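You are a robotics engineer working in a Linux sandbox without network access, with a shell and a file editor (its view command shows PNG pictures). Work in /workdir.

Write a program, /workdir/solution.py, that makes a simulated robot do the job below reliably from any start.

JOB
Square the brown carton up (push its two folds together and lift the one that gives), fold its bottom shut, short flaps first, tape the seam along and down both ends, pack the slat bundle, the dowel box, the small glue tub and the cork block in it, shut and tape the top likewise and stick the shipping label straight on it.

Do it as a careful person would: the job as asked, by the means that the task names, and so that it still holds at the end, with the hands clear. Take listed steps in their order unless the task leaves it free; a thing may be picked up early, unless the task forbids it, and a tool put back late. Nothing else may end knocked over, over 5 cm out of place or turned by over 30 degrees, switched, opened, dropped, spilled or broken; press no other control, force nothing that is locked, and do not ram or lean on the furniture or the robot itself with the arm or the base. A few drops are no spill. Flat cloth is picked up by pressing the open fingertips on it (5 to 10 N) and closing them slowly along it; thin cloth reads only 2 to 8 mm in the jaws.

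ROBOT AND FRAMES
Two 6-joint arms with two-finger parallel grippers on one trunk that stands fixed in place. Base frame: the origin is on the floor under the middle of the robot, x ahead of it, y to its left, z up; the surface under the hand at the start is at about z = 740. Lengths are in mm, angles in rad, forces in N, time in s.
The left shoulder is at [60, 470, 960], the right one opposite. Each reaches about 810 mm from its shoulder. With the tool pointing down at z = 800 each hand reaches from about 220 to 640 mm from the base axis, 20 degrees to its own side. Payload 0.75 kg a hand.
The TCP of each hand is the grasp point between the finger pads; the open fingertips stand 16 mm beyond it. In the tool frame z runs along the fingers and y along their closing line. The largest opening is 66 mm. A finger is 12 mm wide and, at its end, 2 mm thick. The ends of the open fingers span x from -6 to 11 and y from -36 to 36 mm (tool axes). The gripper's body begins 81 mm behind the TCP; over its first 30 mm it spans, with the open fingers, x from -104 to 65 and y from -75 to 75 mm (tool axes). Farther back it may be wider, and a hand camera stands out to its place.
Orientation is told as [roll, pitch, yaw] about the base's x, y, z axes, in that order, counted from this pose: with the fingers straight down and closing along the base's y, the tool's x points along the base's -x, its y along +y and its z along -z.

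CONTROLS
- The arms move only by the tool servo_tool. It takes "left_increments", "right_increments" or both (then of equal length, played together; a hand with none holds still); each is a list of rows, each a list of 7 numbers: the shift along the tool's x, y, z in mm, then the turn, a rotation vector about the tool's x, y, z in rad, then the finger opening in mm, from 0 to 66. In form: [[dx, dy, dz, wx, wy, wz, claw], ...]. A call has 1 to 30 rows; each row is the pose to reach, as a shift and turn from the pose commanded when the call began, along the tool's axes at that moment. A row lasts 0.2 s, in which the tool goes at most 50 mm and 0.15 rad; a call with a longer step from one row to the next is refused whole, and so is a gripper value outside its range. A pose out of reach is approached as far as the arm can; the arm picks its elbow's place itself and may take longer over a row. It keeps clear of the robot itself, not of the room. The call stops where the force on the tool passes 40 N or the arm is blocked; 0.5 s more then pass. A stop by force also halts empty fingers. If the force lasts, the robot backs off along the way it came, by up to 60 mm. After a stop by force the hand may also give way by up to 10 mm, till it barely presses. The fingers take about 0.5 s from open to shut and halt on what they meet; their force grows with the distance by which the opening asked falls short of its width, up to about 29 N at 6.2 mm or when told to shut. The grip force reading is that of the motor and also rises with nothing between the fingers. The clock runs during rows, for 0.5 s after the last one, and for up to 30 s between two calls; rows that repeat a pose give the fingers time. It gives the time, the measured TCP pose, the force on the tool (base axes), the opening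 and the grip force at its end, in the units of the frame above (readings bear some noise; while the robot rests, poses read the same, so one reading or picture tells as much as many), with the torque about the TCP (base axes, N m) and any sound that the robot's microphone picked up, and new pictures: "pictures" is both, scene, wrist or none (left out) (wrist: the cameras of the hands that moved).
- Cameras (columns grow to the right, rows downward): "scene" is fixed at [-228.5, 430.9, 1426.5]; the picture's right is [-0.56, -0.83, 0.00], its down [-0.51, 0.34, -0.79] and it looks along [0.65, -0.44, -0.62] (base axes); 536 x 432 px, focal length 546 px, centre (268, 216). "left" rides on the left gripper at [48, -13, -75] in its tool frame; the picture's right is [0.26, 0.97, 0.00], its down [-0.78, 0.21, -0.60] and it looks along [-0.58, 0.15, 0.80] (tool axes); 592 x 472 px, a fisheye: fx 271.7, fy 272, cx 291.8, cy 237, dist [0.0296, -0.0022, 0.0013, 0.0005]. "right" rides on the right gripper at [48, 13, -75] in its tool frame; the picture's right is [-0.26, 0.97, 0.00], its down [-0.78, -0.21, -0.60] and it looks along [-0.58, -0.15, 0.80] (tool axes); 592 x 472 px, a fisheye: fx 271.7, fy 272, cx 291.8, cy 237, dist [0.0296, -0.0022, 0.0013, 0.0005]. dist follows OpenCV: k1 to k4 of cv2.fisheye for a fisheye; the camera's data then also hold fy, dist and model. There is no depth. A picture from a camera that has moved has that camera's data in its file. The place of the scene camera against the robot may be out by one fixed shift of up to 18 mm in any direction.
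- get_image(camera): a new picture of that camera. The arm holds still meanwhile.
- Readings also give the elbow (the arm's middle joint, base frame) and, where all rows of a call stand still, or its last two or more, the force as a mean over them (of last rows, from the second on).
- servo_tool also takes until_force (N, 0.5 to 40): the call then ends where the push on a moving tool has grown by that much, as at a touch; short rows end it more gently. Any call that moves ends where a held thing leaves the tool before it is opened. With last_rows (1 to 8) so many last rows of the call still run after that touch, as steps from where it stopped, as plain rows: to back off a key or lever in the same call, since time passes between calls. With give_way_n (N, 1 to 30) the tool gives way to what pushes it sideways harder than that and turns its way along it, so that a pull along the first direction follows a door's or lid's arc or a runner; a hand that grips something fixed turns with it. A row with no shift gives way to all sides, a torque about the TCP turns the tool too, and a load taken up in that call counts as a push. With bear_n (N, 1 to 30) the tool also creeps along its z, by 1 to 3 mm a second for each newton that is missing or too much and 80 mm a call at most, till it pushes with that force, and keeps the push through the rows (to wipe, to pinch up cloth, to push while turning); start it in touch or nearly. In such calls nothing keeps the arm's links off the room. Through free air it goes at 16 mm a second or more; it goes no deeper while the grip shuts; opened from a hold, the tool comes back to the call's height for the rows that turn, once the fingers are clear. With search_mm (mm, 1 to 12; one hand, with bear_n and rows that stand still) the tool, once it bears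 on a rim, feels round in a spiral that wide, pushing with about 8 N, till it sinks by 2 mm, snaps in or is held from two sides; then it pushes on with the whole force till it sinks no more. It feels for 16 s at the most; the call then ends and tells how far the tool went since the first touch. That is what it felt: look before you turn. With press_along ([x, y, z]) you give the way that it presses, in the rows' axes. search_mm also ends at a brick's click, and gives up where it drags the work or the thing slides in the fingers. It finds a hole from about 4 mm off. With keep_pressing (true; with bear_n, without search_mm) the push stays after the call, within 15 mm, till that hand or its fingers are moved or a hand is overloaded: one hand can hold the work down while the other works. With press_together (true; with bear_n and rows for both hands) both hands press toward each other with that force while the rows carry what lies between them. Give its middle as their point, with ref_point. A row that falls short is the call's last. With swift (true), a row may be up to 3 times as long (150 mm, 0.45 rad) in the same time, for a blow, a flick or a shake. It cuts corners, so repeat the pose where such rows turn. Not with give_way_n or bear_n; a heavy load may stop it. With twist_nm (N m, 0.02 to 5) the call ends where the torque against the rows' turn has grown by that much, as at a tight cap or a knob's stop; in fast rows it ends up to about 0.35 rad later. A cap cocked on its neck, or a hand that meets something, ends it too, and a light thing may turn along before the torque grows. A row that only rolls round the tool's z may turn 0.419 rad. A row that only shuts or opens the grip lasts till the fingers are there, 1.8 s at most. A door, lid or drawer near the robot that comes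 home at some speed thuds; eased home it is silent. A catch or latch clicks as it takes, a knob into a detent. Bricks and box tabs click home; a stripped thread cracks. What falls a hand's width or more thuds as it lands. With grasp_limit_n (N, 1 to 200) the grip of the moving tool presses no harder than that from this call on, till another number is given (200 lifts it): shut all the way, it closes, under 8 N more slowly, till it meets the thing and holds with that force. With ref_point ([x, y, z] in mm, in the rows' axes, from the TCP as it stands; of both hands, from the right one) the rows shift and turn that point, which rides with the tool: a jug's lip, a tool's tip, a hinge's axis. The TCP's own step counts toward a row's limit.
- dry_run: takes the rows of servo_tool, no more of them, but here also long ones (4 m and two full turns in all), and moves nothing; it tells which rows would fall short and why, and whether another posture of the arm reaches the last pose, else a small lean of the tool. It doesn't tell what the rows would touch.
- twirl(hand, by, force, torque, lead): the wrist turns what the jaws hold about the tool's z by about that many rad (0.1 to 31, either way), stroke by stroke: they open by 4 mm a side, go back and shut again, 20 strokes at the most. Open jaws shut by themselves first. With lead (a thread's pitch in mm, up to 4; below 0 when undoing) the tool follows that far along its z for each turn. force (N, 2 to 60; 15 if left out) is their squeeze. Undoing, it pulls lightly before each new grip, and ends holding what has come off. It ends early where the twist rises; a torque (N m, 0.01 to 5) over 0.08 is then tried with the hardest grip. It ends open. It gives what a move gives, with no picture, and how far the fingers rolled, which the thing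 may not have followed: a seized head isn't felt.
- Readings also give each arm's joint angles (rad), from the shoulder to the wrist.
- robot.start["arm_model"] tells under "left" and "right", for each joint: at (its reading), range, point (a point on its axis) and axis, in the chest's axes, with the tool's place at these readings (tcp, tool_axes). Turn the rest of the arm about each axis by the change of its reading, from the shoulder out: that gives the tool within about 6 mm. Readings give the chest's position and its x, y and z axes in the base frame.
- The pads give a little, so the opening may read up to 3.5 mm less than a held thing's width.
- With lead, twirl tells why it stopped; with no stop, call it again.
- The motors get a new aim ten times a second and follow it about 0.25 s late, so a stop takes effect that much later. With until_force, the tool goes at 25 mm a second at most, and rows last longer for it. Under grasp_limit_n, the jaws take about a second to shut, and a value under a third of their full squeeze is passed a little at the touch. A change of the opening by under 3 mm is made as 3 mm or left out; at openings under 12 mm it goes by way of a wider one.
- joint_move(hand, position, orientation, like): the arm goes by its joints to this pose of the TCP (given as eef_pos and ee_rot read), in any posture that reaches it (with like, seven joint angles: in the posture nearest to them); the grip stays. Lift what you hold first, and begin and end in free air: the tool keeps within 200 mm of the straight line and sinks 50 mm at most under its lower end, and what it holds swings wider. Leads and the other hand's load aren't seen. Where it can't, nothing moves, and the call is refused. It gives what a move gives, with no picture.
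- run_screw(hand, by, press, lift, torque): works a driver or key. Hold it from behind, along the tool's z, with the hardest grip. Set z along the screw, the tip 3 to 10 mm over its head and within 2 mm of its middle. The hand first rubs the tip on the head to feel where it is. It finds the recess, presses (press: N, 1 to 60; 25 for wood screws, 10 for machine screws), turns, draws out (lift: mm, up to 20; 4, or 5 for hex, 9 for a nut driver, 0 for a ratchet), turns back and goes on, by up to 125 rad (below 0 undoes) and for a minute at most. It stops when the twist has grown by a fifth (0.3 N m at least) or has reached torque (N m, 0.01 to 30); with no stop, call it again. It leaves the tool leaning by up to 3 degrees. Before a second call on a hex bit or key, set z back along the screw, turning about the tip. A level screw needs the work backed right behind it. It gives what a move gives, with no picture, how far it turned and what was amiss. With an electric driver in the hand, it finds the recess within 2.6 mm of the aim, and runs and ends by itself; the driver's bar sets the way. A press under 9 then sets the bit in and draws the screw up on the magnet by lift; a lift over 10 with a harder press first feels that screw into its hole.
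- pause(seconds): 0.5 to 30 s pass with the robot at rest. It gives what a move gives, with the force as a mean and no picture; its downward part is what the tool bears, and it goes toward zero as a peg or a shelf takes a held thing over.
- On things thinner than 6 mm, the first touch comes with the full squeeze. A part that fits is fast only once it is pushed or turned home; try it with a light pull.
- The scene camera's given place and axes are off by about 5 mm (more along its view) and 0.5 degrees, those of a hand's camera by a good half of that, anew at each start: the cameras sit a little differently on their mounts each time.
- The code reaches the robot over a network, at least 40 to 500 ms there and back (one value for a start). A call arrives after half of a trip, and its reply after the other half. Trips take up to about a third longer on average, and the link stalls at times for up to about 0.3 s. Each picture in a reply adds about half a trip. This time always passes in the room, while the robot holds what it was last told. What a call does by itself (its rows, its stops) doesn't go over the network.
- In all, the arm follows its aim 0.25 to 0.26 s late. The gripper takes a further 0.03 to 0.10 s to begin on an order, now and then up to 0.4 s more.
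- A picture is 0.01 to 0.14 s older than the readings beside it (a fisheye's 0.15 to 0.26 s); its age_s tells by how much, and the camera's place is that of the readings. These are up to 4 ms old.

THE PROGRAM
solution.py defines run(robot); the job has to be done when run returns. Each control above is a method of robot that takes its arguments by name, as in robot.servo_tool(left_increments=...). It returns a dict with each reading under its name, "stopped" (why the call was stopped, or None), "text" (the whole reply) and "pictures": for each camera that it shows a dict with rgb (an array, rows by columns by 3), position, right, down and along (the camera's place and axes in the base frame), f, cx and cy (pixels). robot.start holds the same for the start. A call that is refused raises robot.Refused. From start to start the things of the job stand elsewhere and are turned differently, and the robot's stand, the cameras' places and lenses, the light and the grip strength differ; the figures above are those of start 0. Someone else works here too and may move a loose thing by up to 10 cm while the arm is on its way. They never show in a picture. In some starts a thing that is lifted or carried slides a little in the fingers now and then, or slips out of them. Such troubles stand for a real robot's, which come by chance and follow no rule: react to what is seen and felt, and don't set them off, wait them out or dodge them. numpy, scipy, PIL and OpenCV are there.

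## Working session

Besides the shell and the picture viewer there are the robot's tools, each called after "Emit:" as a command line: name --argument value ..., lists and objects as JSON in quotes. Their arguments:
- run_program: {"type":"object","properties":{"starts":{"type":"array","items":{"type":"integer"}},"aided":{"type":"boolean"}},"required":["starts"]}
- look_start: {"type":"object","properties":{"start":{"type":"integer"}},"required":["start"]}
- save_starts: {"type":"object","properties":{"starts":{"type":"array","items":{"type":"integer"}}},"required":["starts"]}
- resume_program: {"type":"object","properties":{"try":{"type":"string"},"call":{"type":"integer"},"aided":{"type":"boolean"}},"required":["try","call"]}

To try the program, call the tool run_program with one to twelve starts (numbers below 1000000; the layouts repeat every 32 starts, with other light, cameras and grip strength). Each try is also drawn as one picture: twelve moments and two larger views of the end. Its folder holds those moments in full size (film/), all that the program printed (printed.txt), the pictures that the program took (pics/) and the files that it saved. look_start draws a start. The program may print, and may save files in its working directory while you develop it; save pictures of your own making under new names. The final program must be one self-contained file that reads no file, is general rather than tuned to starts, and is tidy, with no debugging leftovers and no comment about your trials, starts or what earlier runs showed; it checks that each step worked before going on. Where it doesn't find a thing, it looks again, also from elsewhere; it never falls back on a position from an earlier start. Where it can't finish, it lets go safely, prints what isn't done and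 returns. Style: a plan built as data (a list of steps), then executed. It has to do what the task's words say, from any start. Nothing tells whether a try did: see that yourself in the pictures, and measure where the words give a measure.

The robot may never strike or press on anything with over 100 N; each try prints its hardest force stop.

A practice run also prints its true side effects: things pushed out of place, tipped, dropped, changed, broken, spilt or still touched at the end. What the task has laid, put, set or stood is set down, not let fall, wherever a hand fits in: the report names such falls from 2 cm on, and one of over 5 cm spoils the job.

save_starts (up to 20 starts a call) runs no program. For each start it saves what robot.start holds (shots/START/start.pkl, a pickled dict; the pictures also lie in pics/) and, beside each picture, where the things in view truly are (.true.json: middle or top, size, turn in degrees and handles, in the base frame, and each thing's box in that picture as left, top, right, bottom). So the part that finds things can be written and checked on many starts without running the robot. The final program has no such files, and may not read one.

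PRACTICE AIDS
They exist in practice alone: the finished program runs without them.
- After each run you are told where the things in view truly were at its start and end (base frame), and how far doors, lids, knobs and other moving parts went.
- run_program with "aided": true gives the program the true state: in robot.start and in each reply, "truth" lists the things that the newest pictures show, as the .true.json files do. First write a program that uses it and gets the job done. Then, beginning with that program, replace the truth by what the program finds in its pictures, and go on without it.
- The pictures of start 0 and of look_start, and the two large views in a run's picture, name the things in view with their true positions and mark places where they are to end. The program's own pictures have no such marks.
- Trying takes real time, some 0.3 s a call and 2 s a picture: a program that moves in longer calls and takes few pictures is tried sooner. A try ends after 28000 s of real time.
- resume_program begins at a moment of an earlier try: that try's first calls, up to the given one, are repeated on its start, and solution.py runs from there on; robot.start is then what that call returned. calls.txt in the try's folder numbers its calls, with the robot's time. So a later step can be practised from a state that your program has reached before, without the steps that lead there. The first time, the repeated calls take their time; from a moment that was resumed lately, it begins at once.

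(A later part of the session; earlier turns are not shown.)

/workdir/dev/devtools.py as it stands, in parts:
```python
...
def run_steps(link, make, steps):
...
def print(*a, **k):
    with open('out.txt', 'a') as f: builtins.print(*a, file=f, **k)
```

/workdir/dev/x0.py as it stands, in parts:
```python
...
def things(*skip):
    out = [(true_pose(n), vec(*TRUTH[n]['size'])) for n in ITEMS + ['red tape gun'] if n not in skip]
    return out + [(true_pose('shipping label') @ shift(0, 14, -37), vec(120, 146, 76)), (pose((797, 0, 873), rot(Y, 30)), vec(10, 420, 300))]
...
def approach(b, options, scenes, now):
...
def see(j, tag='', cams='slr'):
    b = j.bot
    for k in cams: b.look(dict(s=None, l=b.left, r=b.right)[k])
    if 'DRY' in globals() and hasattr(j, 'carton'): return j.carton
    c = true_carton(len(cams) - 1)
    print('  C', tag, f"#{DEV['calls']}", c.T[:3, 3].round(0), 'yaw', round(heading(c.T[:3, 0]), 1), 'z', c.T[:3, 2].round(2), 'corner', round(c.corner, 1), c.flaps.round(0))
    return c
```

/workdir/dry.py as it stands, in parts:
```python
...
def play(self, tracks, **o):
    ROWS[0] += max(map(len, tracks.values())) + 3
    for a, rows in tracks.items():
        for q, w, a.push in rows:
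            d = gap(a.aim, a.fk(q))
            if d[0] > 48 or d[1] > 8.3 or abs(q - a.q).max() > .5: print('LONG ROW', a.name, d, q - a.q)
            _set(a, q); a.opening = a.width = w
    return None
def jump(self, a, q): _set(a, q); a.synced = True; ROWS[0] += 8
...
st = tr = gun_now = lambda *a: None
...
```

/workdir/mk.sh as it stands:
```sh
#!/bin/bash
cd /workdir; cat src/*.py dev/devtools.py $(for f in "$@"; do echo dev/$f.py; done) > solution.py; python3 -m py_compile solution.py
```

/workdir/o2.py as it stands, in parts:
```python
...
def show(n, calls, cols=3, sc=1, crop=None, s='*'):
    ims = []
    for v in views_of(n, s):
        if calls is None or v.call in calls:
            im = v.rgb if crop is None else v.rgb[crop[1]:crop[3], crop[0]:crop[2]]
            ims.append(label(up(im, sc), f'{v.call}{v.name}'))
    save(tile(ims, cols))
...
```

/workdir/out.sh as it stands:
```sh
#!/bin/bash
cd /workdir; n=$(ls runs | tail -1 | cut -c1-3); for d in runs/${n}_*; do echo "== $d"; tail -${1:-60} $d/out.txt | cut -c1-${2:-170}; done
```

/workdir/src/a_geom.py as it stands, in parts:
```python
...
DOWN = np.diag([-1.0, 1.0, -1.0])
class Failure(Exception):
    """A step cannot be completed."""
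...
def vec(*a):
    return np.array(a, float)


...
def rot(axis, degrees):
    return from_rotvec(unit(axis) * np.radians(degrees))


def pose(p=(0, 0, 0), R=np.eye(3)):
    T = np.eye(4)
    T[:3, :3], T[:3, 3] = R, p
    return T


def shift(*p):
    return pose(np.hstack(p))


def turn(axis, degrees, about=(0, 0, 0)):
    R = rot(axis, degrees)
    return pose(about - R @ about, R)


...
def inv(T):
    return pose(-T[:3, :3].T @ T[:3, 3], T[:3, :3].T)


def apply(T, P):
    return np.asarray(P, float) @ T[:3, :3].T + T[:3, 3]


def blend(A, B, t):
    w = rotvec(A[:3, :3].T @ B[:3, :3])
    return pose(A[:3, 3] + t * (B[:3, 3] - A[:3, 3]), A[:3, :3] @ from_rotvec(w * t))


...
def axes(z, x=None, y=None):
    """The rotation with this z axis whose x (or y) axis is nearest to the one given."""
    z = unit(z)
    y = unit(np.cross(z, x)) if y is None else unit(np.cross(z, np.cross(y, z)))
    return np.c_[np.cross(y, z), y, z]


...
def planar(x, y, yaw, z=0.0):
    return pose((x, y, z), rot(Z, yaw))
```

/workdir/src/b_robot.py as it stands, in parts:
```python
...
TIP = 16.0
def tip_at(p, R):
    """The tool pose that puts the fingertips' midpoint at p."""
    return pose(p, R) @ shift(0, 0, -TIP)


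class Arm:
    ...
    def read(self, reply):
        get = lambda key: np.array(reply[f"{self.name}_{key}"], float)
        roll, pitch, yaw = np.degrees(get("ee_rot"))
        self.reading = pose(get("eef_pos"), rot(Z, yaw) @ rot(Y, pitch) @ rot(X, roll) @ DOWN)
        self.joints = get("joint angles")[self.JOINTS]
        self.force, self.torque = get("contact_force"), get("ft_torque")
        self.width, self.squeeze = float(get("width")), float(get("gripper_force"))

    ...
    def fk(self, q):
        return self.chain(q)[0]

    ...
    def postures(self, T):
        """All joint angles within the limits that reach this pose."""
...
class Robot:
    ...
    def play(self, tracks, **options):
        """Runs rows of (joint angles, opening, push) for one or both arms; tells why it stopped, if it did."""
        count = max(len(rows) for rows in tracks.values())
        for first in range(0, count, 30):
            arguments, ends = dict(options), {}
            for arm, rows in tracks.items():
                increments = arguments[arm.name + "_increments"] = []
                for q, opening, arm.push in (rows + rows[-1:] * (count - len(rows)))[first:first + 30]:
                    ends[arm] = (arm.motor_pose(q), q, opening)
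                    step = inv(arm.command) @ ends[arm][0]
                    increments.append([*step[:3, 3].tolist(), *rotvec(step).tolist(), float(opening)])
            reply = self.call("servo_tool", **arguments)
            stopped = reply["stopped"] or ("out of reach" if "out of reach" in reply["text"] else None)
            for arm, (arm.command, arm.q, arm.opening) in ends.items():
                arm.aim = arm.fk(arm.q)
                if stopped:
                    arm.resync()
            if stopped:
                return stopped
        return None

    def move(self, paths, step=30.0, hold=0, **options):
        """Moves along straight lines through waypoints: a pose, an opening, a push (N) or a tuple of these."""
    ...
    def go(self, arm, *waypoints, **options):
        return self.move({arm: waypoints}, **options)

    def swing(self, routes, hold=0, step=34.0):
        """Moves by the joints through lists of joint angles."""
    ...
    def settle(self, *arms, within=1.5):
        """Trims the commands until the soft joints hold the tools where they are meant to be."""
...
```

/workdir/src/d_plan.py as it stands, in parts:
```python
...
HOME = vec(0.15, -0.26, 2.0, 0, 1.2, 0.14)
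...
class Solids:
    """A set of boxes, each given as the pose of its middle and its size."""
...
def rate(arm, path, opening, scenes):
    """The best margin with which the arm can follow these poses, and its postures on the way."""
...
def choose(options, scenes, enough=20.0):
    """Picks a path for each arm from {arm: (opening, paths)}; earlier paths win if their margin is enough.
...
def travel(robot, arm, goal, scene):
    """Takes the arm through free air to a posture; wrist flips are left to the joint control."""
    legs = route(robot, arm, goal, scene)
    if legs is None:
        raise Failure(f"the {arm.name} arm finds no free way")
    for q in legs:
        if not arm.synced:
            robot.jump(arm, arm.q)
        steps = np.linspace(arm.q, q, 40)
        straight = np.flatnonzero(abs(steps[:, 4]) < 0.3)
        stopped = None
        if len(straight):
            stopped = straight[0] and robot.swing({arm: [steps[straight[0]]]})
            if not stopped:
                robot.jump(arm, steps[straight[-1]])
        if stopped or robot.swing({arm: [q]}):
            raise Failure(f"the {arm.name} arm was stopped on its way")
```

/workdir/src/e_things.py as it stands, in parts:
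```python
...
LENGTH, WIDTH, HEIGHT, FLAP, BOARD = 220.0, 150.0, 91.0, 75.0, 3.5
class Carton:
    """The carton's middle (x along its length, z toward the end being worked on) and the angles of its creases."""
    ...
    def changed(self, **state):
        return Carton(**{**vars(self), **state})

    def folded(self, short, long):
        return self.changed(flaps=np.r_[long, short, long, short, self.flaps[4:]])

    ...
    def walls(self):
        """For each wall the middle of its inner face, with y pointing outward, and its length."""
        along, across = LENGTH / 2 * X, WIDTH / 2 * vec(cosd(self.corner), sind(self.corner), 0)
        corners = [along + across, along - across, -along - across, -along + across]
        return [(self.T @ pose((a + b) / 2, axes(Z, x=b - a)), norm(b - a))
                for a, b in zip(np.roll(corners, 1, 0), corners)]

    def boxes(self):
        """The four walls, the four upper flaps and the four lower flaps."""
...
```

```bash
cd /workdir
rm -f v/a.png; python3 -c "
from o2 import *
for a,q in ((LA,[0.39,1.08,1.25,-1.65,-1.66,-0.76]),(RA,[0.13,0.56,1.97,1.39,1.16,-2.47])): print(a.fk(vec(*q)))
show(39,[115,130,136,137],2)
"
```

```text
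[[  0.87   0.    -0.49 434.54]
 [ -0.49   0.    -0.87 101.61]
 [ -0.     1.     0.   843.2 ]
 [  0.     0.     0.     1.  ]]
[[   0.01   -1.     -0.02  434.16]
 [  -0.42   -0.03    0.91 -239.4 ]
 [  -0.91   -0.     -0.42  852.74]
 [   0.      0.      0.      1.  ]]
```

View /workdir/v/a.png

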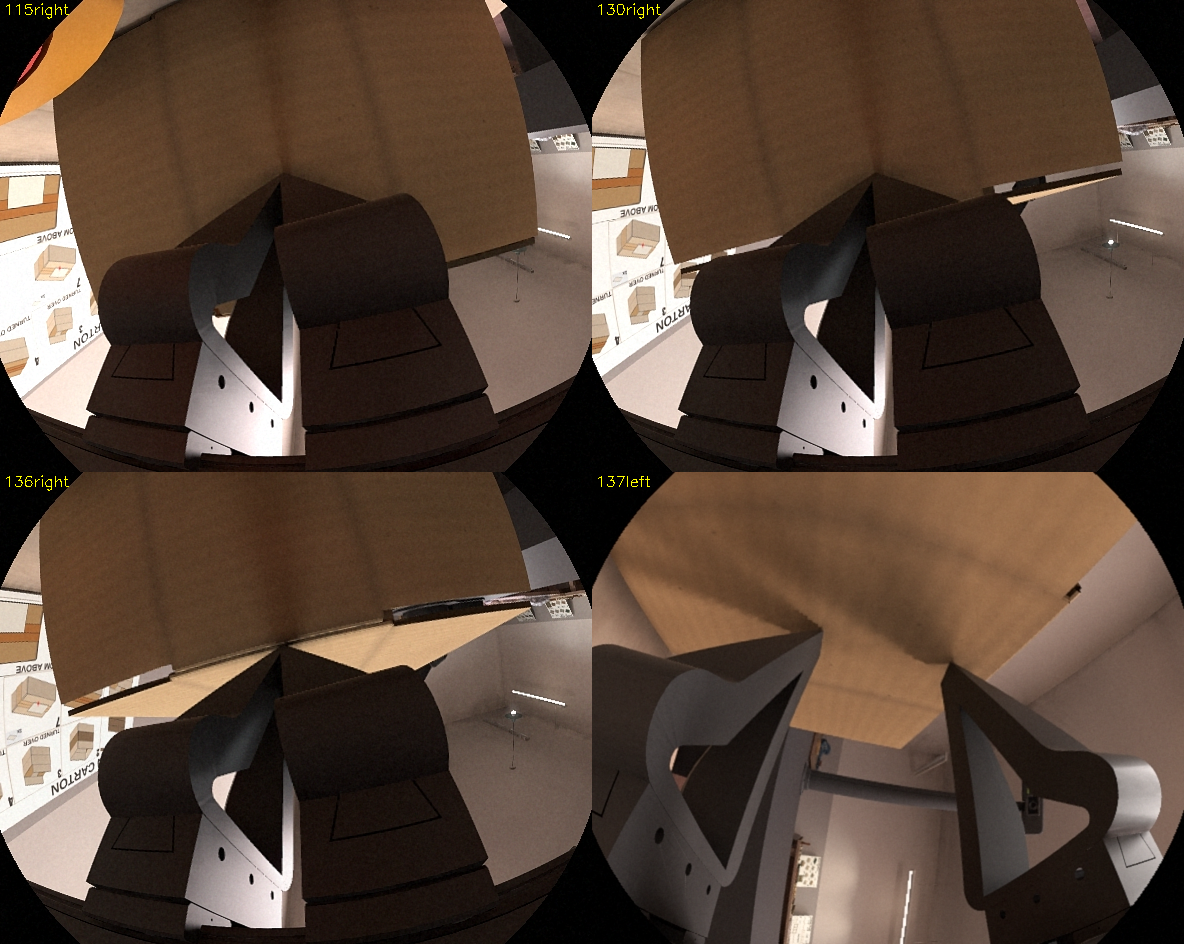

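```bash
cd /workdir && cat > dev/x4.py <<'EOF'
def lift(j):
    b = j.bot; L, R = b.arms
    def both(tag): print(tag, [((a.now - a.aim)[:3, 3].round(0)) for a in b.arms], end=' '); return see(j, '', 'sr')
    P = {a: a.aim for a in b.arms}; F = {a: a.push / 6 for a in b.arms}
    tip = apply(R.aim, Z * TIP)
    for w, t in ((4., 0), (30., 0), (4., 25), (0., 25), (0., 35)):
        b.move({a: [F[a] * f for f in np.linspace(6, 0, 8)] for a in P})
        Q = dict(P); Q[R] = turn(X, t, tip) @ P[R]
        b.go(R, shift(0, -8, 0) @ R.aim, (shift(0, -8, 0) @ Q[R], w), hold=6); b.go(R, Q[R], step=4)
        b.move({a: [F[a] * f for f in np.linspace(0, 6, 20)] for a in P}, hold=2); both((w, t))
        b.move({a: [shift(0, 0, 25) @ Q[a]] for a in P}, step=4, hold=2); both('  up')
        b.move({a: [Q[a]] for a in P}, step=4, hold=2)
def run(link): run_steps(link, Job, 'cal square more stand lift')
EOF
./mk.sh x0 x4; python3 dry.py 37 stand | tail -3
```

```text
(0.0, 35) [array([ 0., -0., -0.]), array([-0.,  0., -0.])]   C  #112 [437. -69. 821.] yaw -90.2 z [-1.  0.  0.] corner 89.7 [ 0.  0.  0.  0.  0. -0.  0.  0.]
  up [array([-0.,  0.,  0.]), array([ 0.,  0., -0.])]   C  #112 [437. -69. 821.] yaw -90.2 z [-1.  0.  0.] corner 89.7 [ 0.  0.  0.  0.  0. -0.  0.  0.]
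ok lift 77.0
```

Emit:
resume_program --try "037_start15" --call 112 --aided true

```text
start 15: the program ran to its end; ended at 238 s after 50 calls; force stops 0; side effects: pk carton right is still touched; pk carton left is still touched; pk label feed is still touched; pk label is still touched; picture: runs/040_start15/film.png
truly, at the start (base frame, mm): brown carton middle [433.0, 75.0, 742.0], turned -90.0 degrees; slat bundle middle [451.0, 364.0, 755.0], turned -178.0 degrees; brown carton inside top [393.0, 75.0, 818.0], turned -90.0 degrees; dowel box middle [431.0, 476.0, 757.0], turned 71.0 degrees; small glue tub middle [609.0, 54.0, 757.0], turned 3.0 degrees; cork block middle [610.0, 206.0, 754.0], turned 98.0 degrees; shipping label middle [493.0, -445.0, 815.0], turned -90.0 degrees; brown carton back bottom flap middle [349.0, -75.0, 751.0], turned to 0.0 degrees (shut 90.0, open 0.0); brown carton back wall middle [433.0, -75.0, 751.0], turned to 178.0 degrees (shut 90.0, open 0.0); brown carton left wall middle [433.0, 110.0, 748.0], turned to 2.0 degrees (shut 90.0, open 0.0); brown carton left top flap middle [513.0, 110.0, 748.0], turned to 0.0 degrees (shut 90.0, open 0.0); brown carton left bottom flap middle [353.0, 110.0, 748.0], turned to 0.0 degrees (shut 90.0, open 0.0); brown carton front bottom flap middle [349.0, 75.0, 742.0], turned to 0.0 degrees (shut 90.0, open 0.0); brown carton back top flap middle [517.0, -75.0, 751.0], turned to 0.0 degrees (shut 90.0, open 0.0); brown carton front top flap middle [517.0, 75.0, 742.0], turned to 0.0 degrees (shut 90.0, open 0.0); red tape gun middle [462.0, -291.0, 769.0], turned 10.0 degrees
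truly, at the end (base frame, mm): brown carton middle [441.0, -63.0, 743.0], turned -89.0 degrees; slat bundle middle [451.0, 364.0, 755.0], turned -178.0 degrees; dowel box middle [431.0, 476.0, 757.0], turned 71.0 degrees; small glue tub middle [609.0, 54.0, 757.0], turned 3.0 degrees; cork block middle [610.0, 206.0, 754.0], turned 98.0 degrees; shipping label middle [493.0, -445.0, 815.0], turned -90.0 degrees; brown carton left wall middle [440.0, 49.0, 822.0], turned to 91.2 degrees (shut 90.0, open 0.0); brown carton right wall middle [442.0, -174.0, 819.0], turned to 91.2 degrees (shut 90.0, open 0.0); brown carton left bottom flap middle [360.0, 48.0, 822.0], turned to 0.0 degrees (shut 90.0, open 0.0); brown carton left top flap middle [519.0, 50.0, 822.0], turned to 0.0 degrees (shut 90.0, open 0.0); brown carton right bottom flap middle [362.0, -175.0, 819.0], turned to 0.2 degrees (shut 90.0, open 0.0); brown carton right top flap middle [522.0, -173.0, 819.0], turned to -0.0 degrees (shut 90.0, open 0.0); brown carton back wall middle [441.0, -62.0, 897.0], turned to 88.8 degrees (shut 90.0, open 0.0); red tape gun middle [462.0, -291.0, 769.0], turned 10.0 degrees; brown carton back bottom flap middle [357.0, -63.0, 897.0], turned to 0.0 degrees (shut 90.0, open 0.0); brown carton back top flap middle [525.0, -61.0, 897.0], turned to 0.0 degrees (shut 90.0, open 0.0)
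truly, parts that move: brown carton back bottom flap turns from 90 (shut) to 0 (open) degrees: 0 at the start, 0 to 0 on the way, 0 at the end; brown carton back wall turns from 90 (shut) to 0 (open) degrees: 178 at the start, 82.9 to 178 on the way, 88.8 at the end; brown carton left wall turns from 90 (shut) to 0 (open) degrees: 2 at the start, 2 to 97.1 on the way, 91.2 at the end; brown carton left top flap turns from 90 (shut) to 0 (open) degrees: 0 at the start, 0 to 0 on the way, 0 at the end; brown carton left bottom flap turns from 90 (shut) to 0 (open) degrees: 0 at the start, 0 to 0 on the way, 0 at the end; brown carton front bottom flap turns from 90 (shut) to 0 (open) degrees: 0 at the start, 0 to 0.3 on the way, 0.3 at the end; brown carton back top flap turns from 90 (shut) to 0 (open) degrees: 0 at the start, 0 to 0 on the way, 0 at the end; brown carton front top flap turns from 90 (shut) to 0 (open) degrees: 0 at the start, 0 to 0 on the way, 0 at the end
```

```bash
cd /workdir && ./out.sh 30 260 | sed 's/array//g; s/\[ 0\.  0\.  0\.  0\..*//'
```

```text
== runs/040_start15
restored 037_start15/ck_160.2_447.pkl stand 0.1
(4.0, 0) [([-1., -0., -1.]), ([ 2., -2., -2.])]   C  #118 [439. -70. 821.] yaw -89.5 z [-1.   -0.01 -0.  ] corner 89.6 
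  up [([-2., -0., -2.]), ([-1., -0., -2.])]   C  #121 [438. -70. 833.] yaw -89.3 z [-1.   -0.01  0.  ] corner 96.5 
(30.0, 0) [([-1.,  0., -2.]), ([ 2., -1., -2.])]   C  #128 [439. -70. 821.] yaw -88.7 z [-1.   -0.02  0.  ] corner 89.6 
  up [([-3., -0., -0.]), ([-0.,  0., -2.])]   C  #131 [438. -70. 834.] yaw -88.2 z [-1.   -0.03  0.  ] corner 97.1 
(4.0, 25) [([-0., -0., -2.]), ([ 2., -1.,  0.])]   C  #138 [441. -70. 821.] yaw -88.5 z [-1.   -0.03 -0.  ] corner 89.6 
  up [([-1.,  0., -2.]), ([ 0., -0., -2.])]   C  #141 [439. -69. 844.] yaw -88.6 z [-1.   -0.03  0.  ] corner 89.8 
(0.0, 25) [([-2.,  0., -1.]), ([ 2., -1.,  0.])]   C  #148 [440. -70. 821.] yaw -88.6 z [-1.   -0.02 -0.  ] corner 89.6 
  up [([-3.,  1., -2.]), ([-1., -0., -2.])]   C  #151 [438. -69. 845.] yaw -88.9 z [-1.   -0.02  0.  ] corner 90.0 
  ! 154 stopped in row 5 (right hand): the arm was blocked (forearm on something outside); the commanded pose is now the measured one ['the right forearm leant on something, up to 50 N', 'hardest press of base, trunk or arm so far: 50 N', 'stopped in row 5 (ri
  ! 155 stopped in row 4 (right hand): the arm was blocked (forearm on something outside); the commanded pose is now the measured one ['the right forearm leant on something, up to 48 N', 'hardest press of base, trunk or arm so far: 50 N', 'stopped in row 4 (ri
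  ! 156 None ['the right forearm leant on something, up to 29 N', 'hardest press of base, trunk or arm so far: 50 N']
(0.0, 35) [([-3., -3., -2.]), ([-1.,  2.,  4.])]   C  #158 [438. -73. 821.] yaw -89.5 z [-1.   -0.01 -0.  ] corner 89.8 
  ! 159 None ['hardest press of base, trunk or arm so far: 50 N']
  up [([-3., -2., -1.]), ([ 4., -3.,  4.])]   C  #161 [440. -72. 836.] yaw -88.7 z [-1.   -0.02 -0.  ] corner 95.8 
  ! 162 None ['the right forearm leant on something, up to 29 N', 'hardest press of base, trunk or arm so far: 50 N']
CK lift call 162 t=238
```

```bash
cd /workdir
cp dev/x1.py dev/x1_squeeze.py; cat > dev/x1.py <<'EOF'
def stand(j):
    b = j.bot; L, R = b.arms
    for a in b.arms: a.push = 0 * Z
    c = see(j); goal = planar(410, -55, -45, 742 + 120.5)
    high = pose((*c.T[:2, 3], 930), c.T[:3, :3])
    over = shift(0, 0, 70) @ goal
    Ts = [c.T, c.T, high, high @ turn(X, -45), high @ turn(X, -90), over, goal, goal]
    print(Ts[4][2, 2])
    cs = [c.changed(T=T) for T in Ts]; scenes = [Solids(things() + x.boxes()) for x in cs]
    backs = (70, 0, 0, 0, 0, 0, 0, 70)
    plans = [(psi, r) for psi in (0, 20, -20, 35, -35) for r in (1, -1)]
    paths = [[x.walls()[0][0] @ pose((0, 1.75, 85 + k), rot(Y, psi) @ axes(-Z, y=r * Y)) for x, k in zip(cs, backs)] for psi, r in plans]
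    for a in b.arms: print(a.name, [round(rate(a, p, 30, scenes)[0]) if rate(a, p, 30, scenes)[1] else None for p in paths])
    A = max(b.arms, key=lambda a: choose({a: (30, paths)}, scenes)[0])
    i, = approach(b, {A: (30, paths)}, scenes, scenes[0]); print(plans[i]); P = paths[i]
    b.go(A, P[0], hold=1); b.settle(A); b.go(A, P[1], step=15, hold=2); see(j, 'in', A.name[0]); b.go(A, 0., hold=4); st('grip', A); see(j, 'grip', 's' + A.name[0])
    b.go(A, P[2], step=15, hold=2); see(j, 'up', 's' + A.name[0])
    b.go(A, *P[3:6], step=20, hold=2); k = see(j, 'over', 's' + A.name[0])
    D = pose(P[5][:3, 3], over[:3, :3] @ k.T[:3, :3].T) @ shift(-P[5][:3, 3])
    G = inv(D @ k.T) @ D @ P[5]
    b.go(A, over @ G, hold=2); see(j, 'level', 's' + A.name[0])
    b.go(A, goal @ G, step=8, hold=2); st('down', A); see(j, 'down', 's' + A.name[0])
    b.go(A, 40., hold=4); b.go(A, shift(0, 0, 110) @ A.aim); j.carton = cs[-1]; j.carton = see(j, 'free')
def run(link): run_steps(link, Job, 'cal square more stand')
EOF
sed -i "s/    if 'DRY' in globals() and hasattr(j, 'carton'): return j.carton/    if 'DRY' in globals() and hasattr(j, 'carton'): return j.carton/" dev/x0.py
sed -i "s/hold=2); k = see(j, 'over'/hold=2); j.carton = cs[5]; k = see(j, 'over'/" dev/x1.py
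./mk.sh x0 x1; python3 dry.py 33 more | cut -c1-150
```

```text
  C  #62 [437. -68. 820.] yaw -88.8 z [-1.   -0.02  0.  ] corner 82.2 [ 0.  0.  0.  0.  0. -0.  0.  0.]
0.9999990646170258
left [None, None, None, None, None, None, None, None, None, None]
right [None, None, None, None, None, None, None, None, None, None]
  pick -inf None
FAILURE stand no way
```

```bash
cd /workdir && python3 - <<'EOF'
from o2 import *
c = Carton(pose((437,-68,820), axes(-X, x=-Y)), 82)
goal = planar(410, -55, -45, 742 + 120.5); high = pose((*c.T[:2, 3], 930), c.T[:3, :3]); over = shift(0, 0, 70) @ goal
Ts = [c.T, c.T, high, high @ turn(X, -45), high @ turn(X, -90), over, goal, goal]; backs = (70, 0, 0, 0, 0, 0, 0, 70)
print(c.walls()[0][0])
for a in (LA,RA):
  for psi,r in ((0,1),(0,-1),(20*a.side,1),(-20*a.side,1)):
    print(a.name,psi,r)
    for T,k in list(zip(Ts,backs))[:6]:
        P = c.changed(T=T).walls()[0][0] @ pose((0, 1.75, 85 + k), rot(Y, psi) @ axes(-Z, y=r * Y))
        print('  ',P[:3,3].round(),*a.postures(P))
EOF
```

```text
[[  0.     0.    -1.   437.  ]
 [ -1.     0.     0.   -78.44]
 [  0.     1.     0.   894.27]
 [  0.     0.     0.     1.  ]]
left 0 1
   [282. -78. 896.] [ 1.53  1.07  1.04 -1.59  1.54  0.54] [ 1.53  1.07  1.04  1.55 -1.54 -2.6 ]
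   [352. -78. 896.] [ 1.4   1.1   0.98 -1.65  1.43  0.52] [ 1.4   1.1   0.98  1.49 -1.43 -2.62]
   [ 352.  -78. 1006.] [ 1.4   0.9   1.   -1.62  1.41  0.33] [ 1.4   0.9   1.    1.52 -1.41 -2.82]
   [ 431.  -78. 1044.]
   [ 513.  -78. 1015.]
   [ 471.   -9. 1018.]
left 0 -1
   [282. -78. 896.] [ 1.53  1.07  1.04 -1.59  1.54 -2.6 ] [ 1.53  1.07  1.04  1.55 -1.54  0.54]
   [352. -78. 896.] [ 1.4   1.1   0.98 -1.65  1.43 -2.62] [ 1.4   1.1   0.98  1.49 -1.43  0.52]
   [ 352.  -78. 1006.] [ 1.4   0.9   1.   -1.62  1.41 -2.82] [ 1.4   0.9   1.    1.52 -1.41  0.33]
   [ 431.  -78. 1044.]
   [ 513.  -78. 1015.]
   [ 471.   -9. 1018.]
left 20 1
   [282. -78. 896.]
   [352. -78. 896.]
   [ 352.  -78. 1006.]
   [ 431.  -78. 1044.]
   [ 513.  -78. 1015.]
   [ 471.   -9. 1018.]
left -20 1
   [282. -78. 896.] [ 1.5   0.87  1.48 -1.88  1.28  0.83] [ 1.5   0.87  1.48  1.27 -1.28 -2.32]
   [352. -78. 896.] [ 1.36  0.9   1.42 -1.98  1.17  0.83] [ 1.36  0.9   1.42  1.16 -1.17 -2.31]
   [ 352.  -78. 1006.] [ 1.36  0.67  1.43 -1.88  1.09  0.61] [ 1.36  0.67  1.43  1.26 -1.09 -2.53]
   [ 431.  -78. 1044.] [ 1.11  0.69  0.8  -0.56  0.99 -0.45] [ 1.11  0.69  0.8   2.58 -0.99  2.69]
   [ 513.  -78. 1015.]
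   [ 471.   -9. 1018.]
right 0 1
   [282. -78. 896.] [ 1.51  0.69  1.91 -1.62  1.54 -2.11] [ 1.51  0.69  1.91  1.52 -1.54  1.03]
   [352. -78. 896.] [ 1.34  0.71  1.86 -1.77  1.45 -2.13] [ 1.34  0.71  1.86  1.37 -1.45  1.01]
   [ 352.  -78. 1006.] [ 1.34  0.43  1.87 -1.73  1.4  -2.39] [ 1.34  0.43  1.87  1.41 -1.4   0.75]
   [ 431.  -78. 1044.] [ 1.04  0.34  1.36 -0.75  1.11  2.84] [ 1.04  0.34  1.36  2.39 -1.11 -0.3 ]
   [ 513.  -78. 1015.]
   [ 471.   -9. 1018.]
right 0 -1
   [282. -78. 896.] [ 1.51  0.69  1.91 -1.62  1.54  1.03] [ 1.51  0.69  1.91  1.52 -1.54 -2.11]
   [352. -78. 896.] [ 1.34  0.71  1.86 -1.77  1.45  1.01] [ 1.34  0.71  1.86  1.37 -1.45 -2.13]
   [ 352.  -78. 1006.] [ 1.34  0.43  1.87 -1.73  1.4   0.75] [ 1.34  0.43  1.87  1.41 -1.4  -2.39]
   [ 431.  -78. 1044.] [ 1.04  0.34  1.36 -0.75  1.11 -0.3 ] [ 1.04  0.34  1.36  2.39 -1.11  2.84]
   [ 513.  -78. 1015.]
   [ 471.   -9. 1018.]
right -20 1
   [282. -78. 896.] [ 1.5   0.83  1.58 -1.36  1.75 -2.28] [ 1.5   0.83  1.58  1.78 -1.75  0.86]
   [352. -78. 896.] [ 1.35  0.85  1.53 -1.48  1.66 -2.33] [ 1.35  0.85  1.53  1.66 -1.66  0.81]
   [ 352.  -78. 1006.] [ 1.35  0.61  1.54 -1.5   1.68 -2.55] [ 1.35  0.61  1.54  1.64 -1.68  0.59]
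   [ 431.  -78. 1044.] [ 1.09  0.6   0.97 -0.84  1.57  2.81] [ 1.09  0.6   0.97  2.3  -1.57 -0.34]
   [ 513.  -78. 1015.]
   [ 471.   -9. 1018.]
right 20 1
   [282. -78. 896.] [ 1.47  0.59  2.18 -2.    1.41 -1.91] [ 1.47  0.59  2.18  1.14 -1.41  1.24]
   [352. -78. 896.] [ 1.26  0.61  2.12 -2.19  1.33 -1.9 ] [ 1.26  0.61  2.12  0.95 -1.33  1.24]
   [ 352.  -78. 1006.] [ 1.26  0.28  2.13 -2.1   1.15 -2.18] [ 1.26  0.28  2.13  1.04 -1.15  0.96]
   [ 431.  -78. 1044.] [ 0.94  0.17  1.63 -0.59  0.64  2.72] [ 0.94  0.17  1.63  2.55 -0.64 -0.43]
   [ 513.  -78. 1015.]
   [ 471.   -9. 1018.]
```

```bash
cd /workdir && python3 - <<'EOF'
s=open('dev/x1.py').read()
s=s.replace("high = pose((*c.T[:2, 3], 930), c.T[:3, :3])","high = pose((*c.T[:2, 3], 890), c.T[:3, :3])")
s=s.replace("over = shift(0, 0, 70) @ goal","over = shift(0, 0, 60) @ goal")
s=s.replace("high @ turn(X, -45), high @ turn(X, -90)","shift(0, 0, 40) @ blend(high, over, .33), shift(0, 0, 40) @ blend(high, over, .67)")
s=s.replace("for psi in (0, 20, -20, 35, -35)","for psi in (0, 20, -20, 35, -35, 45, -45)").replace("pose((0, 1.75, 85 + k), rot(Y, psi) @ axes(-Z, y=r * Y))","pose((psi * .6, 1.75, 95), rot(Y, psi) @ axes(-Z, y=r * Y)) @ shift(0, 0, -k)")
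s=s.replace("b.go(A, shift(0, 0, 110) @ A.aim)","b.go(A, A.aim @ shift(0, 0, -110))")
open('dev/x1.py','w').write(s)
EOF
./mk.sh x0 x1; python3 dry.py 33 more | cut -c1-150 | grep -v '  C '
```

```text
0.8639022728774786
left [None, None, None, None, -15, None, None, None, -15, -15, None, None, -10, 0]
right [None, None, None, None, None, None, None, None, None, None, None, None, None, None]
  pick -1.7 {'left': (13, array([ 1.32,  0.62,  2.09, -2.55,  1.21, -1.8 ]))}
   why left ease 61 ball [197.  58. 832.  12.] [  20.   64. -112.] 0
   why left ease 54 ball [285.  22. 896.  12.] [-15.   0. -93.] 18
   why left ease 47 ball [285.  22. 966.  12.] [-15.   0. -93.] 18
   why left ease 26 ball [ 309.   20. 1066.   12.] [-15.   0. -93.] 18
   why left ease 25 ball [ 353.   36. 1105.   12.] [-15.   0. -93.] 18
   why left ease 13 ball [ 398.   65. 1073.   12.] [-15.   0. -93.] 18
   why left ease 18 ball [ 398.   65. 1013.   12.] [-15.   0. -93.] 18
   why left ease 20 ball [ 318.   54. 1062.   12.] [-15.  64. -93.] 76
FAILURE stand no way
```

```bash
cd /workdir && sed -i 's/pose((psi \* .6, 1.75, 95)/pose((psi * .6, 1.75, 100)/; s/backs = (70,/backs = (48,/; s/b.go(A, P\[0\], hold=1); b.settle/b.go(A, P[0], hold=1); b.settle/' dev/x1.py && python3 - <<'EOF'
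s=open('/workdir/dev/x1.py').read()
s=s.replace("backs = (48,","backs = (62,").replace("    for a in b.arms: print(a.name","    for p in paths: p[0] = turn(Y, 8, apply(p[0], Z * TIP)) @ p[0]\n    for a in b.arms: print(a.name")
open('/workdir/dev/x1.py','w').write(s)
EOF
./mk.sh x0 x1; python3 dry.py 33 more | cut -c1-150 | grep -v '  C '
```

```text
0.8639022728774786
left [None, None, None, None, 0, None, None, None, 1, 2, None, None, -10, 2]
right [None, None, None, None, None, None, None, None, None, None, None, None, None, None]
  pick 0.3 {'left': (9, array([ 1.41,  0.62,  1.93, -2.17,  1.08, -1.97]))}
(-35, -1)
ok stand 33.4
```

Emit:
resume_program --try "033_start15" --call 62 --aided true

```text
start 15: the program ran to its end; ended at 158 s after 36 calls; force stops 0; side effects: none; picture: runs/041_start15/film.png
truly, at the start (base frame, mm): brown carton middle [433.0, 75.0, 742.0], turned -90.0 degrees; slat bundle middle [451.0, 364.0, 755.0], turned -178.0 degrees; brown carton inside top [393.0, 75.0, 818.0], turned -90.0 degrees; dowel box middle [431.0, 476.0, 757.0], turned 71.0 degrees; small glue tub middle [609.0, 54.0, 757.0], turned 3.0 degrees; cork block middle [610.0, 206.0, 754.0], turned 98.0 degrees; shipping label middle [493.0, -445.0, 815.0], turned -90.0 degrees; brown carton back bottom flap middle [349.0, -75.0, 751.0], turned to 0.0 degrees (shut 90.0, open 0.0); brown carton back wall middle [433.0, -75.0, 751.0], turned to 178.0 degrees (shut 90.0, open 0.0); brown carton left wall middle [433.0, 110.0, 748.0], turned to 2.0 degrees (shut 90.0, open 0.0); brown carton left top flap middle [513.0, 110.0, 748.0], turned to 0.0 degrees (shut 90.0, open 0.0); brown carton left bottom flap middle [353.0, 110.0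, 748.0], turned to 0.0 degrees (shut 90.0, open 0.0); brown carton front bottom flap middle [349.0, 75.0, 742.0], turned to 0.0 degrees (shut 90.0, open 0.0); brown carton back top flap middle [517.0, -75.0, 751.0], turned to 0.0 degrees (shut 90.0, open 0.0); brown carton front top flap middle [517.0, 75.0, 742.0], turned to 0.0 degrees (shut 90.0, open 0.0); red tape gun middle [462.0, -291.0, 769.0], turned 10.0 degrees
truly, at the end (base frame, mm): brown carton middle [380.0, -143.0, 861.0], turned -29.0 degrees; slat bundle middle [451.0, 364.0, 755.0], turned -178.0 degrees; brown carton inside top [417.0, -76.0, 901.0], turned -29.0 degrees; dowel box middle [431.0, 476.0, 757.0], turned 71.0 degrees; small glue tub middle [609.0, 54.0, 757.0], turned 3.0 degrees; cork block middle [610.0, 206.0, 754.0], turned 98.0 degrees; shipping label middle [493.0, -445.0, 815.0], turned -90.0 degrees; brown carton front bottom flap middle [380.0, -143.0, 945.0], turned to 0.3 degrees (shut 90.0, open 0.0); brown carton right bottom flap middle [530.0, -141.0, 941.0], turned to -0.0 degrees (shut 90.0, open 0.0); brown carton back bottom flap middle [484.0, -30.0, 945.0], turned to -0.3 degrees (shut 90.0, open 0.0); brown carton right wall middle [530.0, -141.0, 861.0], turned to 75.6 degrees (shut 90.0, open 0.0); brown carton left bottom flap middle [335.0, -33.0, 941.0], turned to 0.0 degrees (shut 90.0, open 0.0); brown carton back wall middle [484.0, -30.0, 861.0], turned to 104.4 degrees (shut 90.0, open 0.0); brown carton left wall middle [335.0, -33.0, 861.0], turned to 75.6 degrees (shut 90.0, open 0.0); brown carton right top flap middle [530.0, -141.0, 782.0], turned to -0.0 degrees (shut 90.0, open 0.0); brown carton front top flap middle [381.0, -142.0,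 778.0], turned to 1.4 degrees (shut 90.0, open 0.0)
truly, parts that move: brown carton back bottom flap turns from 90 (shut) to 0 (open) degrees: 0 at the start, -2.7 to 10.5 on the way, -0.3 at the end; brown carton back wall turns from 90 (shut) to 0 (open) degrees: 178 at the start, 97.8 to 178 on the way, 104.4 at the end; brown carton left wall turns from 90 (shut) to 0 (open) degrees: 2 at the start, 2 to 82.2 on the way, 75.6 at the end; brown carton left top flap turns from 90 (shut) to 0 (open) degrees: 0 at the start, 0 to 0 on the way, 0 at the end; brown carton left bottom flap turns from 90 (shut) to 0 (open) degrees: 0 at the start, 0 to 0 on the way, 0 at the end; brown carton front bottom flap turns from 90 (shut) to 0 (open) degrees: 0 at the start, 0 to 0.3 on the way, 0.3 at the end; brown carton back top flap turns from 90 (shut) to 0 (open) degrees: 0 at the start, 0 to 6.5 on the way, 2 at the end; brown carton front top flap turns from 90 (shut) to 0 (open) degrees: 0 at the start, 0 to 1.4 on the way, 1.4 at the end
```

```bash
cd /workdir && ./out.sh 30 200
```

```text
== runs/041_start15
restored 033_start15/ck_113.9_439.pkl more 0.2
  C  #65 [437. -68. 820.] yaw -88.8 z [-1.   -0.02  0.  ] corner 82.2 [ 0.  0.  0.  0.  0. -0.  0.  0.]
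0.8639022728774786
left [None, None, None, None, 0, None, None, None, 1, 2, None, None, -10, 2]
right [None, None, None, None, None, None, None, None, None, None, None, None, None, None]
  pick 0.3 {'left': (9, array([ 1.41,  0.62,  1.93, -2.17,  1.08, -1.97]))}
(-35, -1)
  C in #78 [437. -68. 820.] yaw -88.8 z [-1.   -0.02  0.  ] corner 82.2 [ 0.  0.  0.  0.  0. -0.  0.  0.]
grip #79 l [337. -58. 896.] err [0.1 1.4 0.1] [ 0.2 -0.3 -0.1] F [-2.  4.  3.] w 2.3 32.0
  C grip #81 [437. -69. 820.] yaw -88.8 z [-1.   -0.02  0.  ] corner 81.9 [ 1.  0.  0.  0.  0. -0.  0.  0.]
  C up #84 [435. -68. 883.] yaw -88.8 z [-1.   -0.02  0.03] corner 82.0 [ 1.  0.  0.  0.  0. -0.  0.  0.]
  ! 85 stopped in row 17 (left hand): the arm was blocked; the commanded pose is now the measured one ['stopped in row 17 (left hand): the arm was blocked; the commanded pose is now the measured one']
  C over #87 [329. -99. 931.] yaw -62.0 z [-0.29 -0.06  0.96] corner 77.3 [-2.  0.  0.  0.  0. -0.  0.  0.]
  ! 88 stopped in row 7 (left hand): the arm was blocked; the commanded pose is now the measured one ['stopped in row 7 (left hand): the arm was blocked; the commanded pose is now the measured one']
  C level #90 [336. -72. 905.] yaw -62.0 z [-0.12  0.02  0.99] corner 76.7 [-3.  0.  0.  0.  0. -0.  0.  0.]
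down #91 l [534.  99. 932.] err [12.7  7.6 24.6] [-2.8 -1.7  2.2] F [-9.  6.  3.] w 3.0 31.9
  C down #93 [484.   6. 881.] yaw -28.1 z [0.25 0.46 0.85] corner 75.7 [10. -0.  0.  0.  6. -0.  0.  0.]
  C free #98 [432. -92. 863.] yaw -28.7 z [-0. -0.  1.] corner 75.6 [-0. -0.  0.  0.  2. -0.  1.  0.]
CK stand call 98 t=157
```

```bash
cd /workdir && rm -f v/a.png; python3 -c "
from o2 import *
show(41,[83,86,89,92],4,0.65)
"
```

```text
(no output)
```

View /workdir/v/a.png

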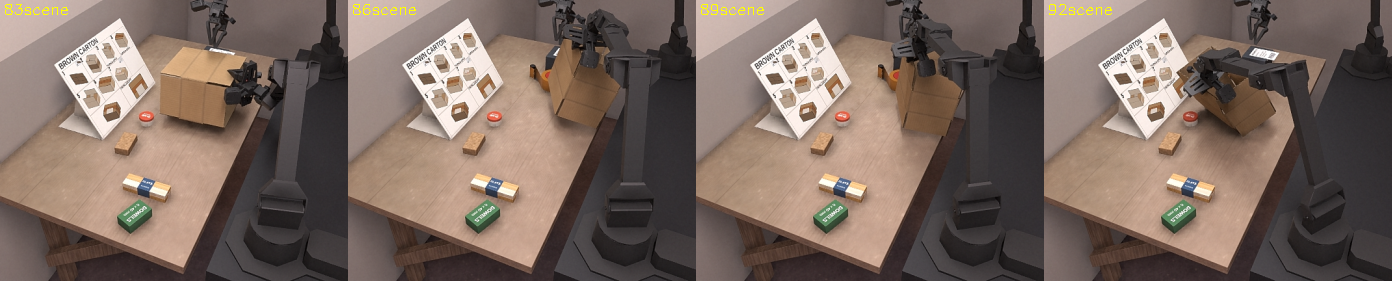

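```bash
cd /workdir
python3 - <<'EOF'
s=open('src/b_robot.py').read()
s=s.replace('''            if stopped:
                return stopped
        return None
''','''            if stopped:
                raise Failure(stopped)
''').replace("; tells why it stopped, if it did.",".")
open('src/b_robot.py','w').write(s)
s=open('src/d_plan.py').read()
i=s.index("        stopped = None\n")
s=s[:i]+'''        if len(straight):
            if straight[0]:
                robot.swing({arm: [steps[straight[0]]]})
            robot.jump(arm, steps[straight[-1]])
        robot.swing({arm: [q]})

'''
open('src/d_plan.py','w').write(s)
s=open('dev/x1.py').read()
s=s.replace("    A = max(","    travel(b, R, HOME, scenes[0])\n    A = max(")
open('dev/x1.py','w').write(s)
EOF
./mk.sh x0 x1; python3 dry.py 33 more | cut -c1-150 | tail -1
```

```text
ok stand 37.4
```

Emit:
resume_program --try "033_start15" --call 62 --aided true

```text
start 15: the program ran to its end; ended at 153 s after 34 calls; force stops 0; side effects: none; picture: runs/042_start15/film.png
truly, at the start (base frame, mm): brown carton middle [433.0, 75.0, 742.0], turned -90.0 degrees; slat bundle middle [451.0, 364.0, 755.0], turned -178.0 degrees; brown carton inside top [393.0, 75.0, 818.0], turned -90.0 degrees; dowel box middle [431.0, 476.0, 757.0], turned 71.0 degrees; small glue tub middle [609.0, 54.0, 757.0], turned 3.0 degrees; cork block middle [610.0, 206.0, 754.0], turned 98.0 degrees; shipping label middle [493.0, -445.0, 815.0], turned -90.0 degrees; brown carton back bottom flap middle [349.0, -75.0, 751.0], turned to 0.0 degrees (shut 90.0, open 0.0); brown carton back wall middle [433.0, -75.0, 751.0], turned to 178.0 degrees (shut 90.0, open 0.0); brown carton left wall middle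 [433.0, 110.0, 748.0], turned to 2.0 degrees (shut 90.0, open 0.0); brown carton left top flap middle [513.0, 110.0, 748.0], turned to 0.0 degrees (shut 90.0, open 0.0); brown carton left bottom flap middle [353.0, 110.0, 748.0], turned to 0.0 degrees (shut 90.0, open 0.0); brown carton front bottom flap middle [349.0, 75.0, 742.0], turned to 0.0 degrees (shut 90.0, open 0.0); brown carton back top flap middle [517.0, -75.0, 751.0], turned to 0.0 degrees (shut 90.0, open 0.0); brown carton front top flap middle [517.0, 75.0, 742.0], turned to 0.0 degrees (shut 90.0, open 0.0); red tape gun middle [462.0, -291.0, 769.0], turned 10.0 degrees
truly, at the end (base frame, mm): brown carton middle [348.0, -95.0, 861.0], turned -45.0 degrees; slat bundle middle [451.0, 364.0, 755.0], turned -178.0 degrees; brown carton inside top [402.0, -41.0, 901.0], turned -45.0 degrees; dowel box middle [431.0, 476.0, 757.0], turned 71.0 degrees; small glue tub middle [609.0, 54.0, 757.0], turned 3.0 degrees; cork block middle [610.0, 206.0, 754.0], turned 98.0 degrees; shipping label middle [493.0, -445.0, 815.0], turned -90.0 degrees; brown carton back bottom flap middle [471.0, -1.0, 945.0], turned to -1.2 degrees (shut 90.0, open 0.0); brown carton left bottom flap middle [330.0, 31.0, 941.0], turned to 0.0 degrees (shut 90.0, open 0.0); brown carton front bottom flap middle [348.0, -95.0, 945.0], turned to 0.3 degrees (shut 90.0, open 0.0); brown carton back wall middle [470.0, -2.0, 861.0], turned to 98.0 degrees (shut 90.0, open 0.0); brown carton left wall middle [330.0, 31.0, 861.0], turned to 82.0 degrees (shut 90.0, open 0.0); brown carton right bottom flap middle [488.0, -128.0, 941.0], turned to 0.2 degrees (shut 90.0, open 0.0); brown carton right wall middle [488.0, -128.0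, 861.0], turned to 82.0 degrees (shut 90.0, open 0.0); brown carton left top flap middle [330.0, 31.0, 782.0], turned to 0.0 degrees (shut 90.0, open 0.0); brown carton back top flap middle [470.0, -2.0, 778.0], turned to 0.0 degrees (shut 90.0, open 0.0)
truly, parts that move: brown carton back bottom flap turns from 90 (shut) to 0 (open) degrees: 0 at the start, -1.6 to 0.7 on the way, -1.2 at the end; brown carton back wall turns from 90 (shut) to 0 (open) degrees: 178 at the start, 97.8 to 178 on the way, 98 at the end; brown carton left wall turns from 90 (shut) to 0 (open) degrees: 2 at the start, 2 to 82.2 on the way, 82 at the end; brown carton left top flap turns from 90 (shut) to 0 (open) degrees: 0 at the start, 0 to 0 on the way, 0 at the end; brown carton left bottom flap turns from 90 (shut) to 0 (open) degrees: 0 at the start, 0 to 0 on the way, 0 at the end; brown carton front bottom flap turns from 90 (shut) to 0 (open) degrees: 0 at the start, 0 to 0.3 on the way, 0.3 at the end; brown carton back top flap turns from 90 (shut) to 0 (open) degrees: 0 at the start, 0 to 0 on the way, 0 at the end; brown carton front top flap turns from 90 (shut) to 0 (open) degrees: 0 at the start, 0 to 0.4 on the way, 0.4 at the end
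```

```bash
cd /workdir && ./out.sh 9 200
```

```text
== runs/042_start15
grip #77 l [339. -61. 896.] err [ 1.8 -0.8 -0. ] [ 0.2 -0.1 -0.2] F [-2.  3.  3.] w 2.3 32.3
  C grip #79 [437. -69. 820.] yaw -88.7 z [-1.   -0.02  0.  ] corner 81.8 [ 1.  0.  0.  0.  0. -0.  0.  0.]
  C up #82 [436. -65. 883.] yaw -88.5 z [-1.   -0.03  0.02] corner 82.0 [ 1.  0.  0.  0.  0. -0.  0.  0.]
  C over #85 [411. -53. 920.] yaw -44.0 z [-0.02 -0.02  1.  ] corner 82.0 [-2.  0.  0.  0.  0. -0.  0.  0.]
  C level #88 [411. -55. 921.] yaw -45.1 z [-0.01 -0.01  1.  ] corner 82.0 [-2.  0.  0.  0.  0. -0.  0.  0.]
down #89 l [457.   7. 961.] err [-1.6  2.  -1.7] [ 0.4  0.2 -0.1] F [ 2. -3.  4.] w 2.3 32.0
  C down #91 [409. -53. 864.] yaw -44.9 z [-0.  0.  1.] corner 82.0 [-1.  0.  0.  0.  0. -0.  0.  0.]
  C free #96 [409. -53. 863.] yaw -45.0 z [ 0. -0.  1.] corner 82.0 [-1.  0.  0.  0.  0. -0.  0.  0.]
CK stand call 96 t=153
```

```bash
cd /workdir
cp dev/x1.py dev/x1_stand.py; cat > dev/x2.py <<'EOF'
def on_flap(c, i, phi, r, side, tilt, lean, roll, back=0):
    W = c.walls()[i][0] @ shift(side, BOARD / 2, HEIGHT / 2 - BOARD * (i % 2))
    R = rot(X, -tilt) @ rot(Y, lean) @ rot(Z, roll) @ DOWN
    F = rot(X, phi)
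    return W @ tip_at(F @ vec(0, BOARD / 2 + back + abs(F[:, 1] @ R[:, :2]) @ (6, 2), r), R)
def short(j):
    b = j.bot; L, R = b.arms
    c = j.carton
    tilt = lambda p: np.interp(p, (0, 90, 143), (42, 30, 10))
    A = (0, 0, 45, 90, 120, 143); backs = (25, 0, 0, 0, 0, 0)
    scenes = [Solids(things() + c.folded(p, 0).boxes()) for p in A]
    plans = [(s, l, r) for s in (0, 12, -12, 24, -24) for l in (0, 8, -8, 16, -16) for r in (0, 180, 25, -25, 155, 205)]
    wall = {L: 3, R: 1}
    F = lambda a, pl, p, k=0: on_flap(c, wall[a], p, 42, pl[0], tilt(p), pl[1], pl[2], k)
    ii = approach(b, {a: (0, [[F(a, pl, p, k) for p, k in zip(A, backs)] for pl in plans]) for a in b.arms}, scenes, scenes[0])
    pl = {a: plans[i] for a, i in zip(b.arms, ii)}; print(pl.values())
    def both(tag): print(tag, [((a.now - a.aim)[:3, 3] @ c.T[:3, :3]).round(0) for a in b.arms], [(a.force @ c.T[:3, :3]).round(0) for a in b.arms]); return see(j, '', 'lr')
    def to(ps, k=0): b.move({a: [F(a, pl[a], p, k) for p in ps] for a in b.arms}, step=6, hold=2)
    b.settle(L, R)
    last = 0
    for stops in ((0, 15, 30, 60, 90), (115,), (130,), (143,)):
        for p in stops:
            to(np.linspace(last, p, 2 + int(abs(p - last) / 10))); last = p; k = both(p)
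            if abs(k.T[2, 3] - c.T[2, 3]) > 6: raise Failure('sank')
        b.settle(L, R); both('settled')
        for a in b.arms: a.trim = np.zeros(6)
        to(np.linspace(last, last - 70, 8)); last -= 70; both('back')
    b.move({a: [a.aim @ shift(0, 0, -100)] for a in b.arms}); j.carton = see(j, 'free')
def run(link): run_steps(link, Job, 'cal square more stand short')
EOF
./mk.sh x0 x2; python3 dry.py 42 stand | cut -c1-200 | grep -v '  C \|array(\[ *-\?0\.,'
```

```text
  pick 10.6 {'left': (104, array([ 1.09,  0.09,  1.99, -0.63,  0.43,  2.72])), 'right': (104, array([0.36, 0.92, 0.62, 0.69, 1.92, 2.51]))}
dict_values([(24, -8, 25), (24, -8, 25)])
FAILURE short the right hand cannot reach [ 495. -155. 1017.] [0.44 1.02 0.16 0.6  2.15 2.75]
```

```bash
cd /workdir && sed -i 's/b.move({a: \[a.aim @ shift(0, 0, -100)\] for a in b.arms}); j.carton/b.move({a: [a.aim @ shift(0, 0, -25)] for a in b.arms}); j.carton/' dev/x2.py && ./mk.sh x0 x2; python3 dry.py 42 stand | tail -1
```

```text
ok short 59.2
```

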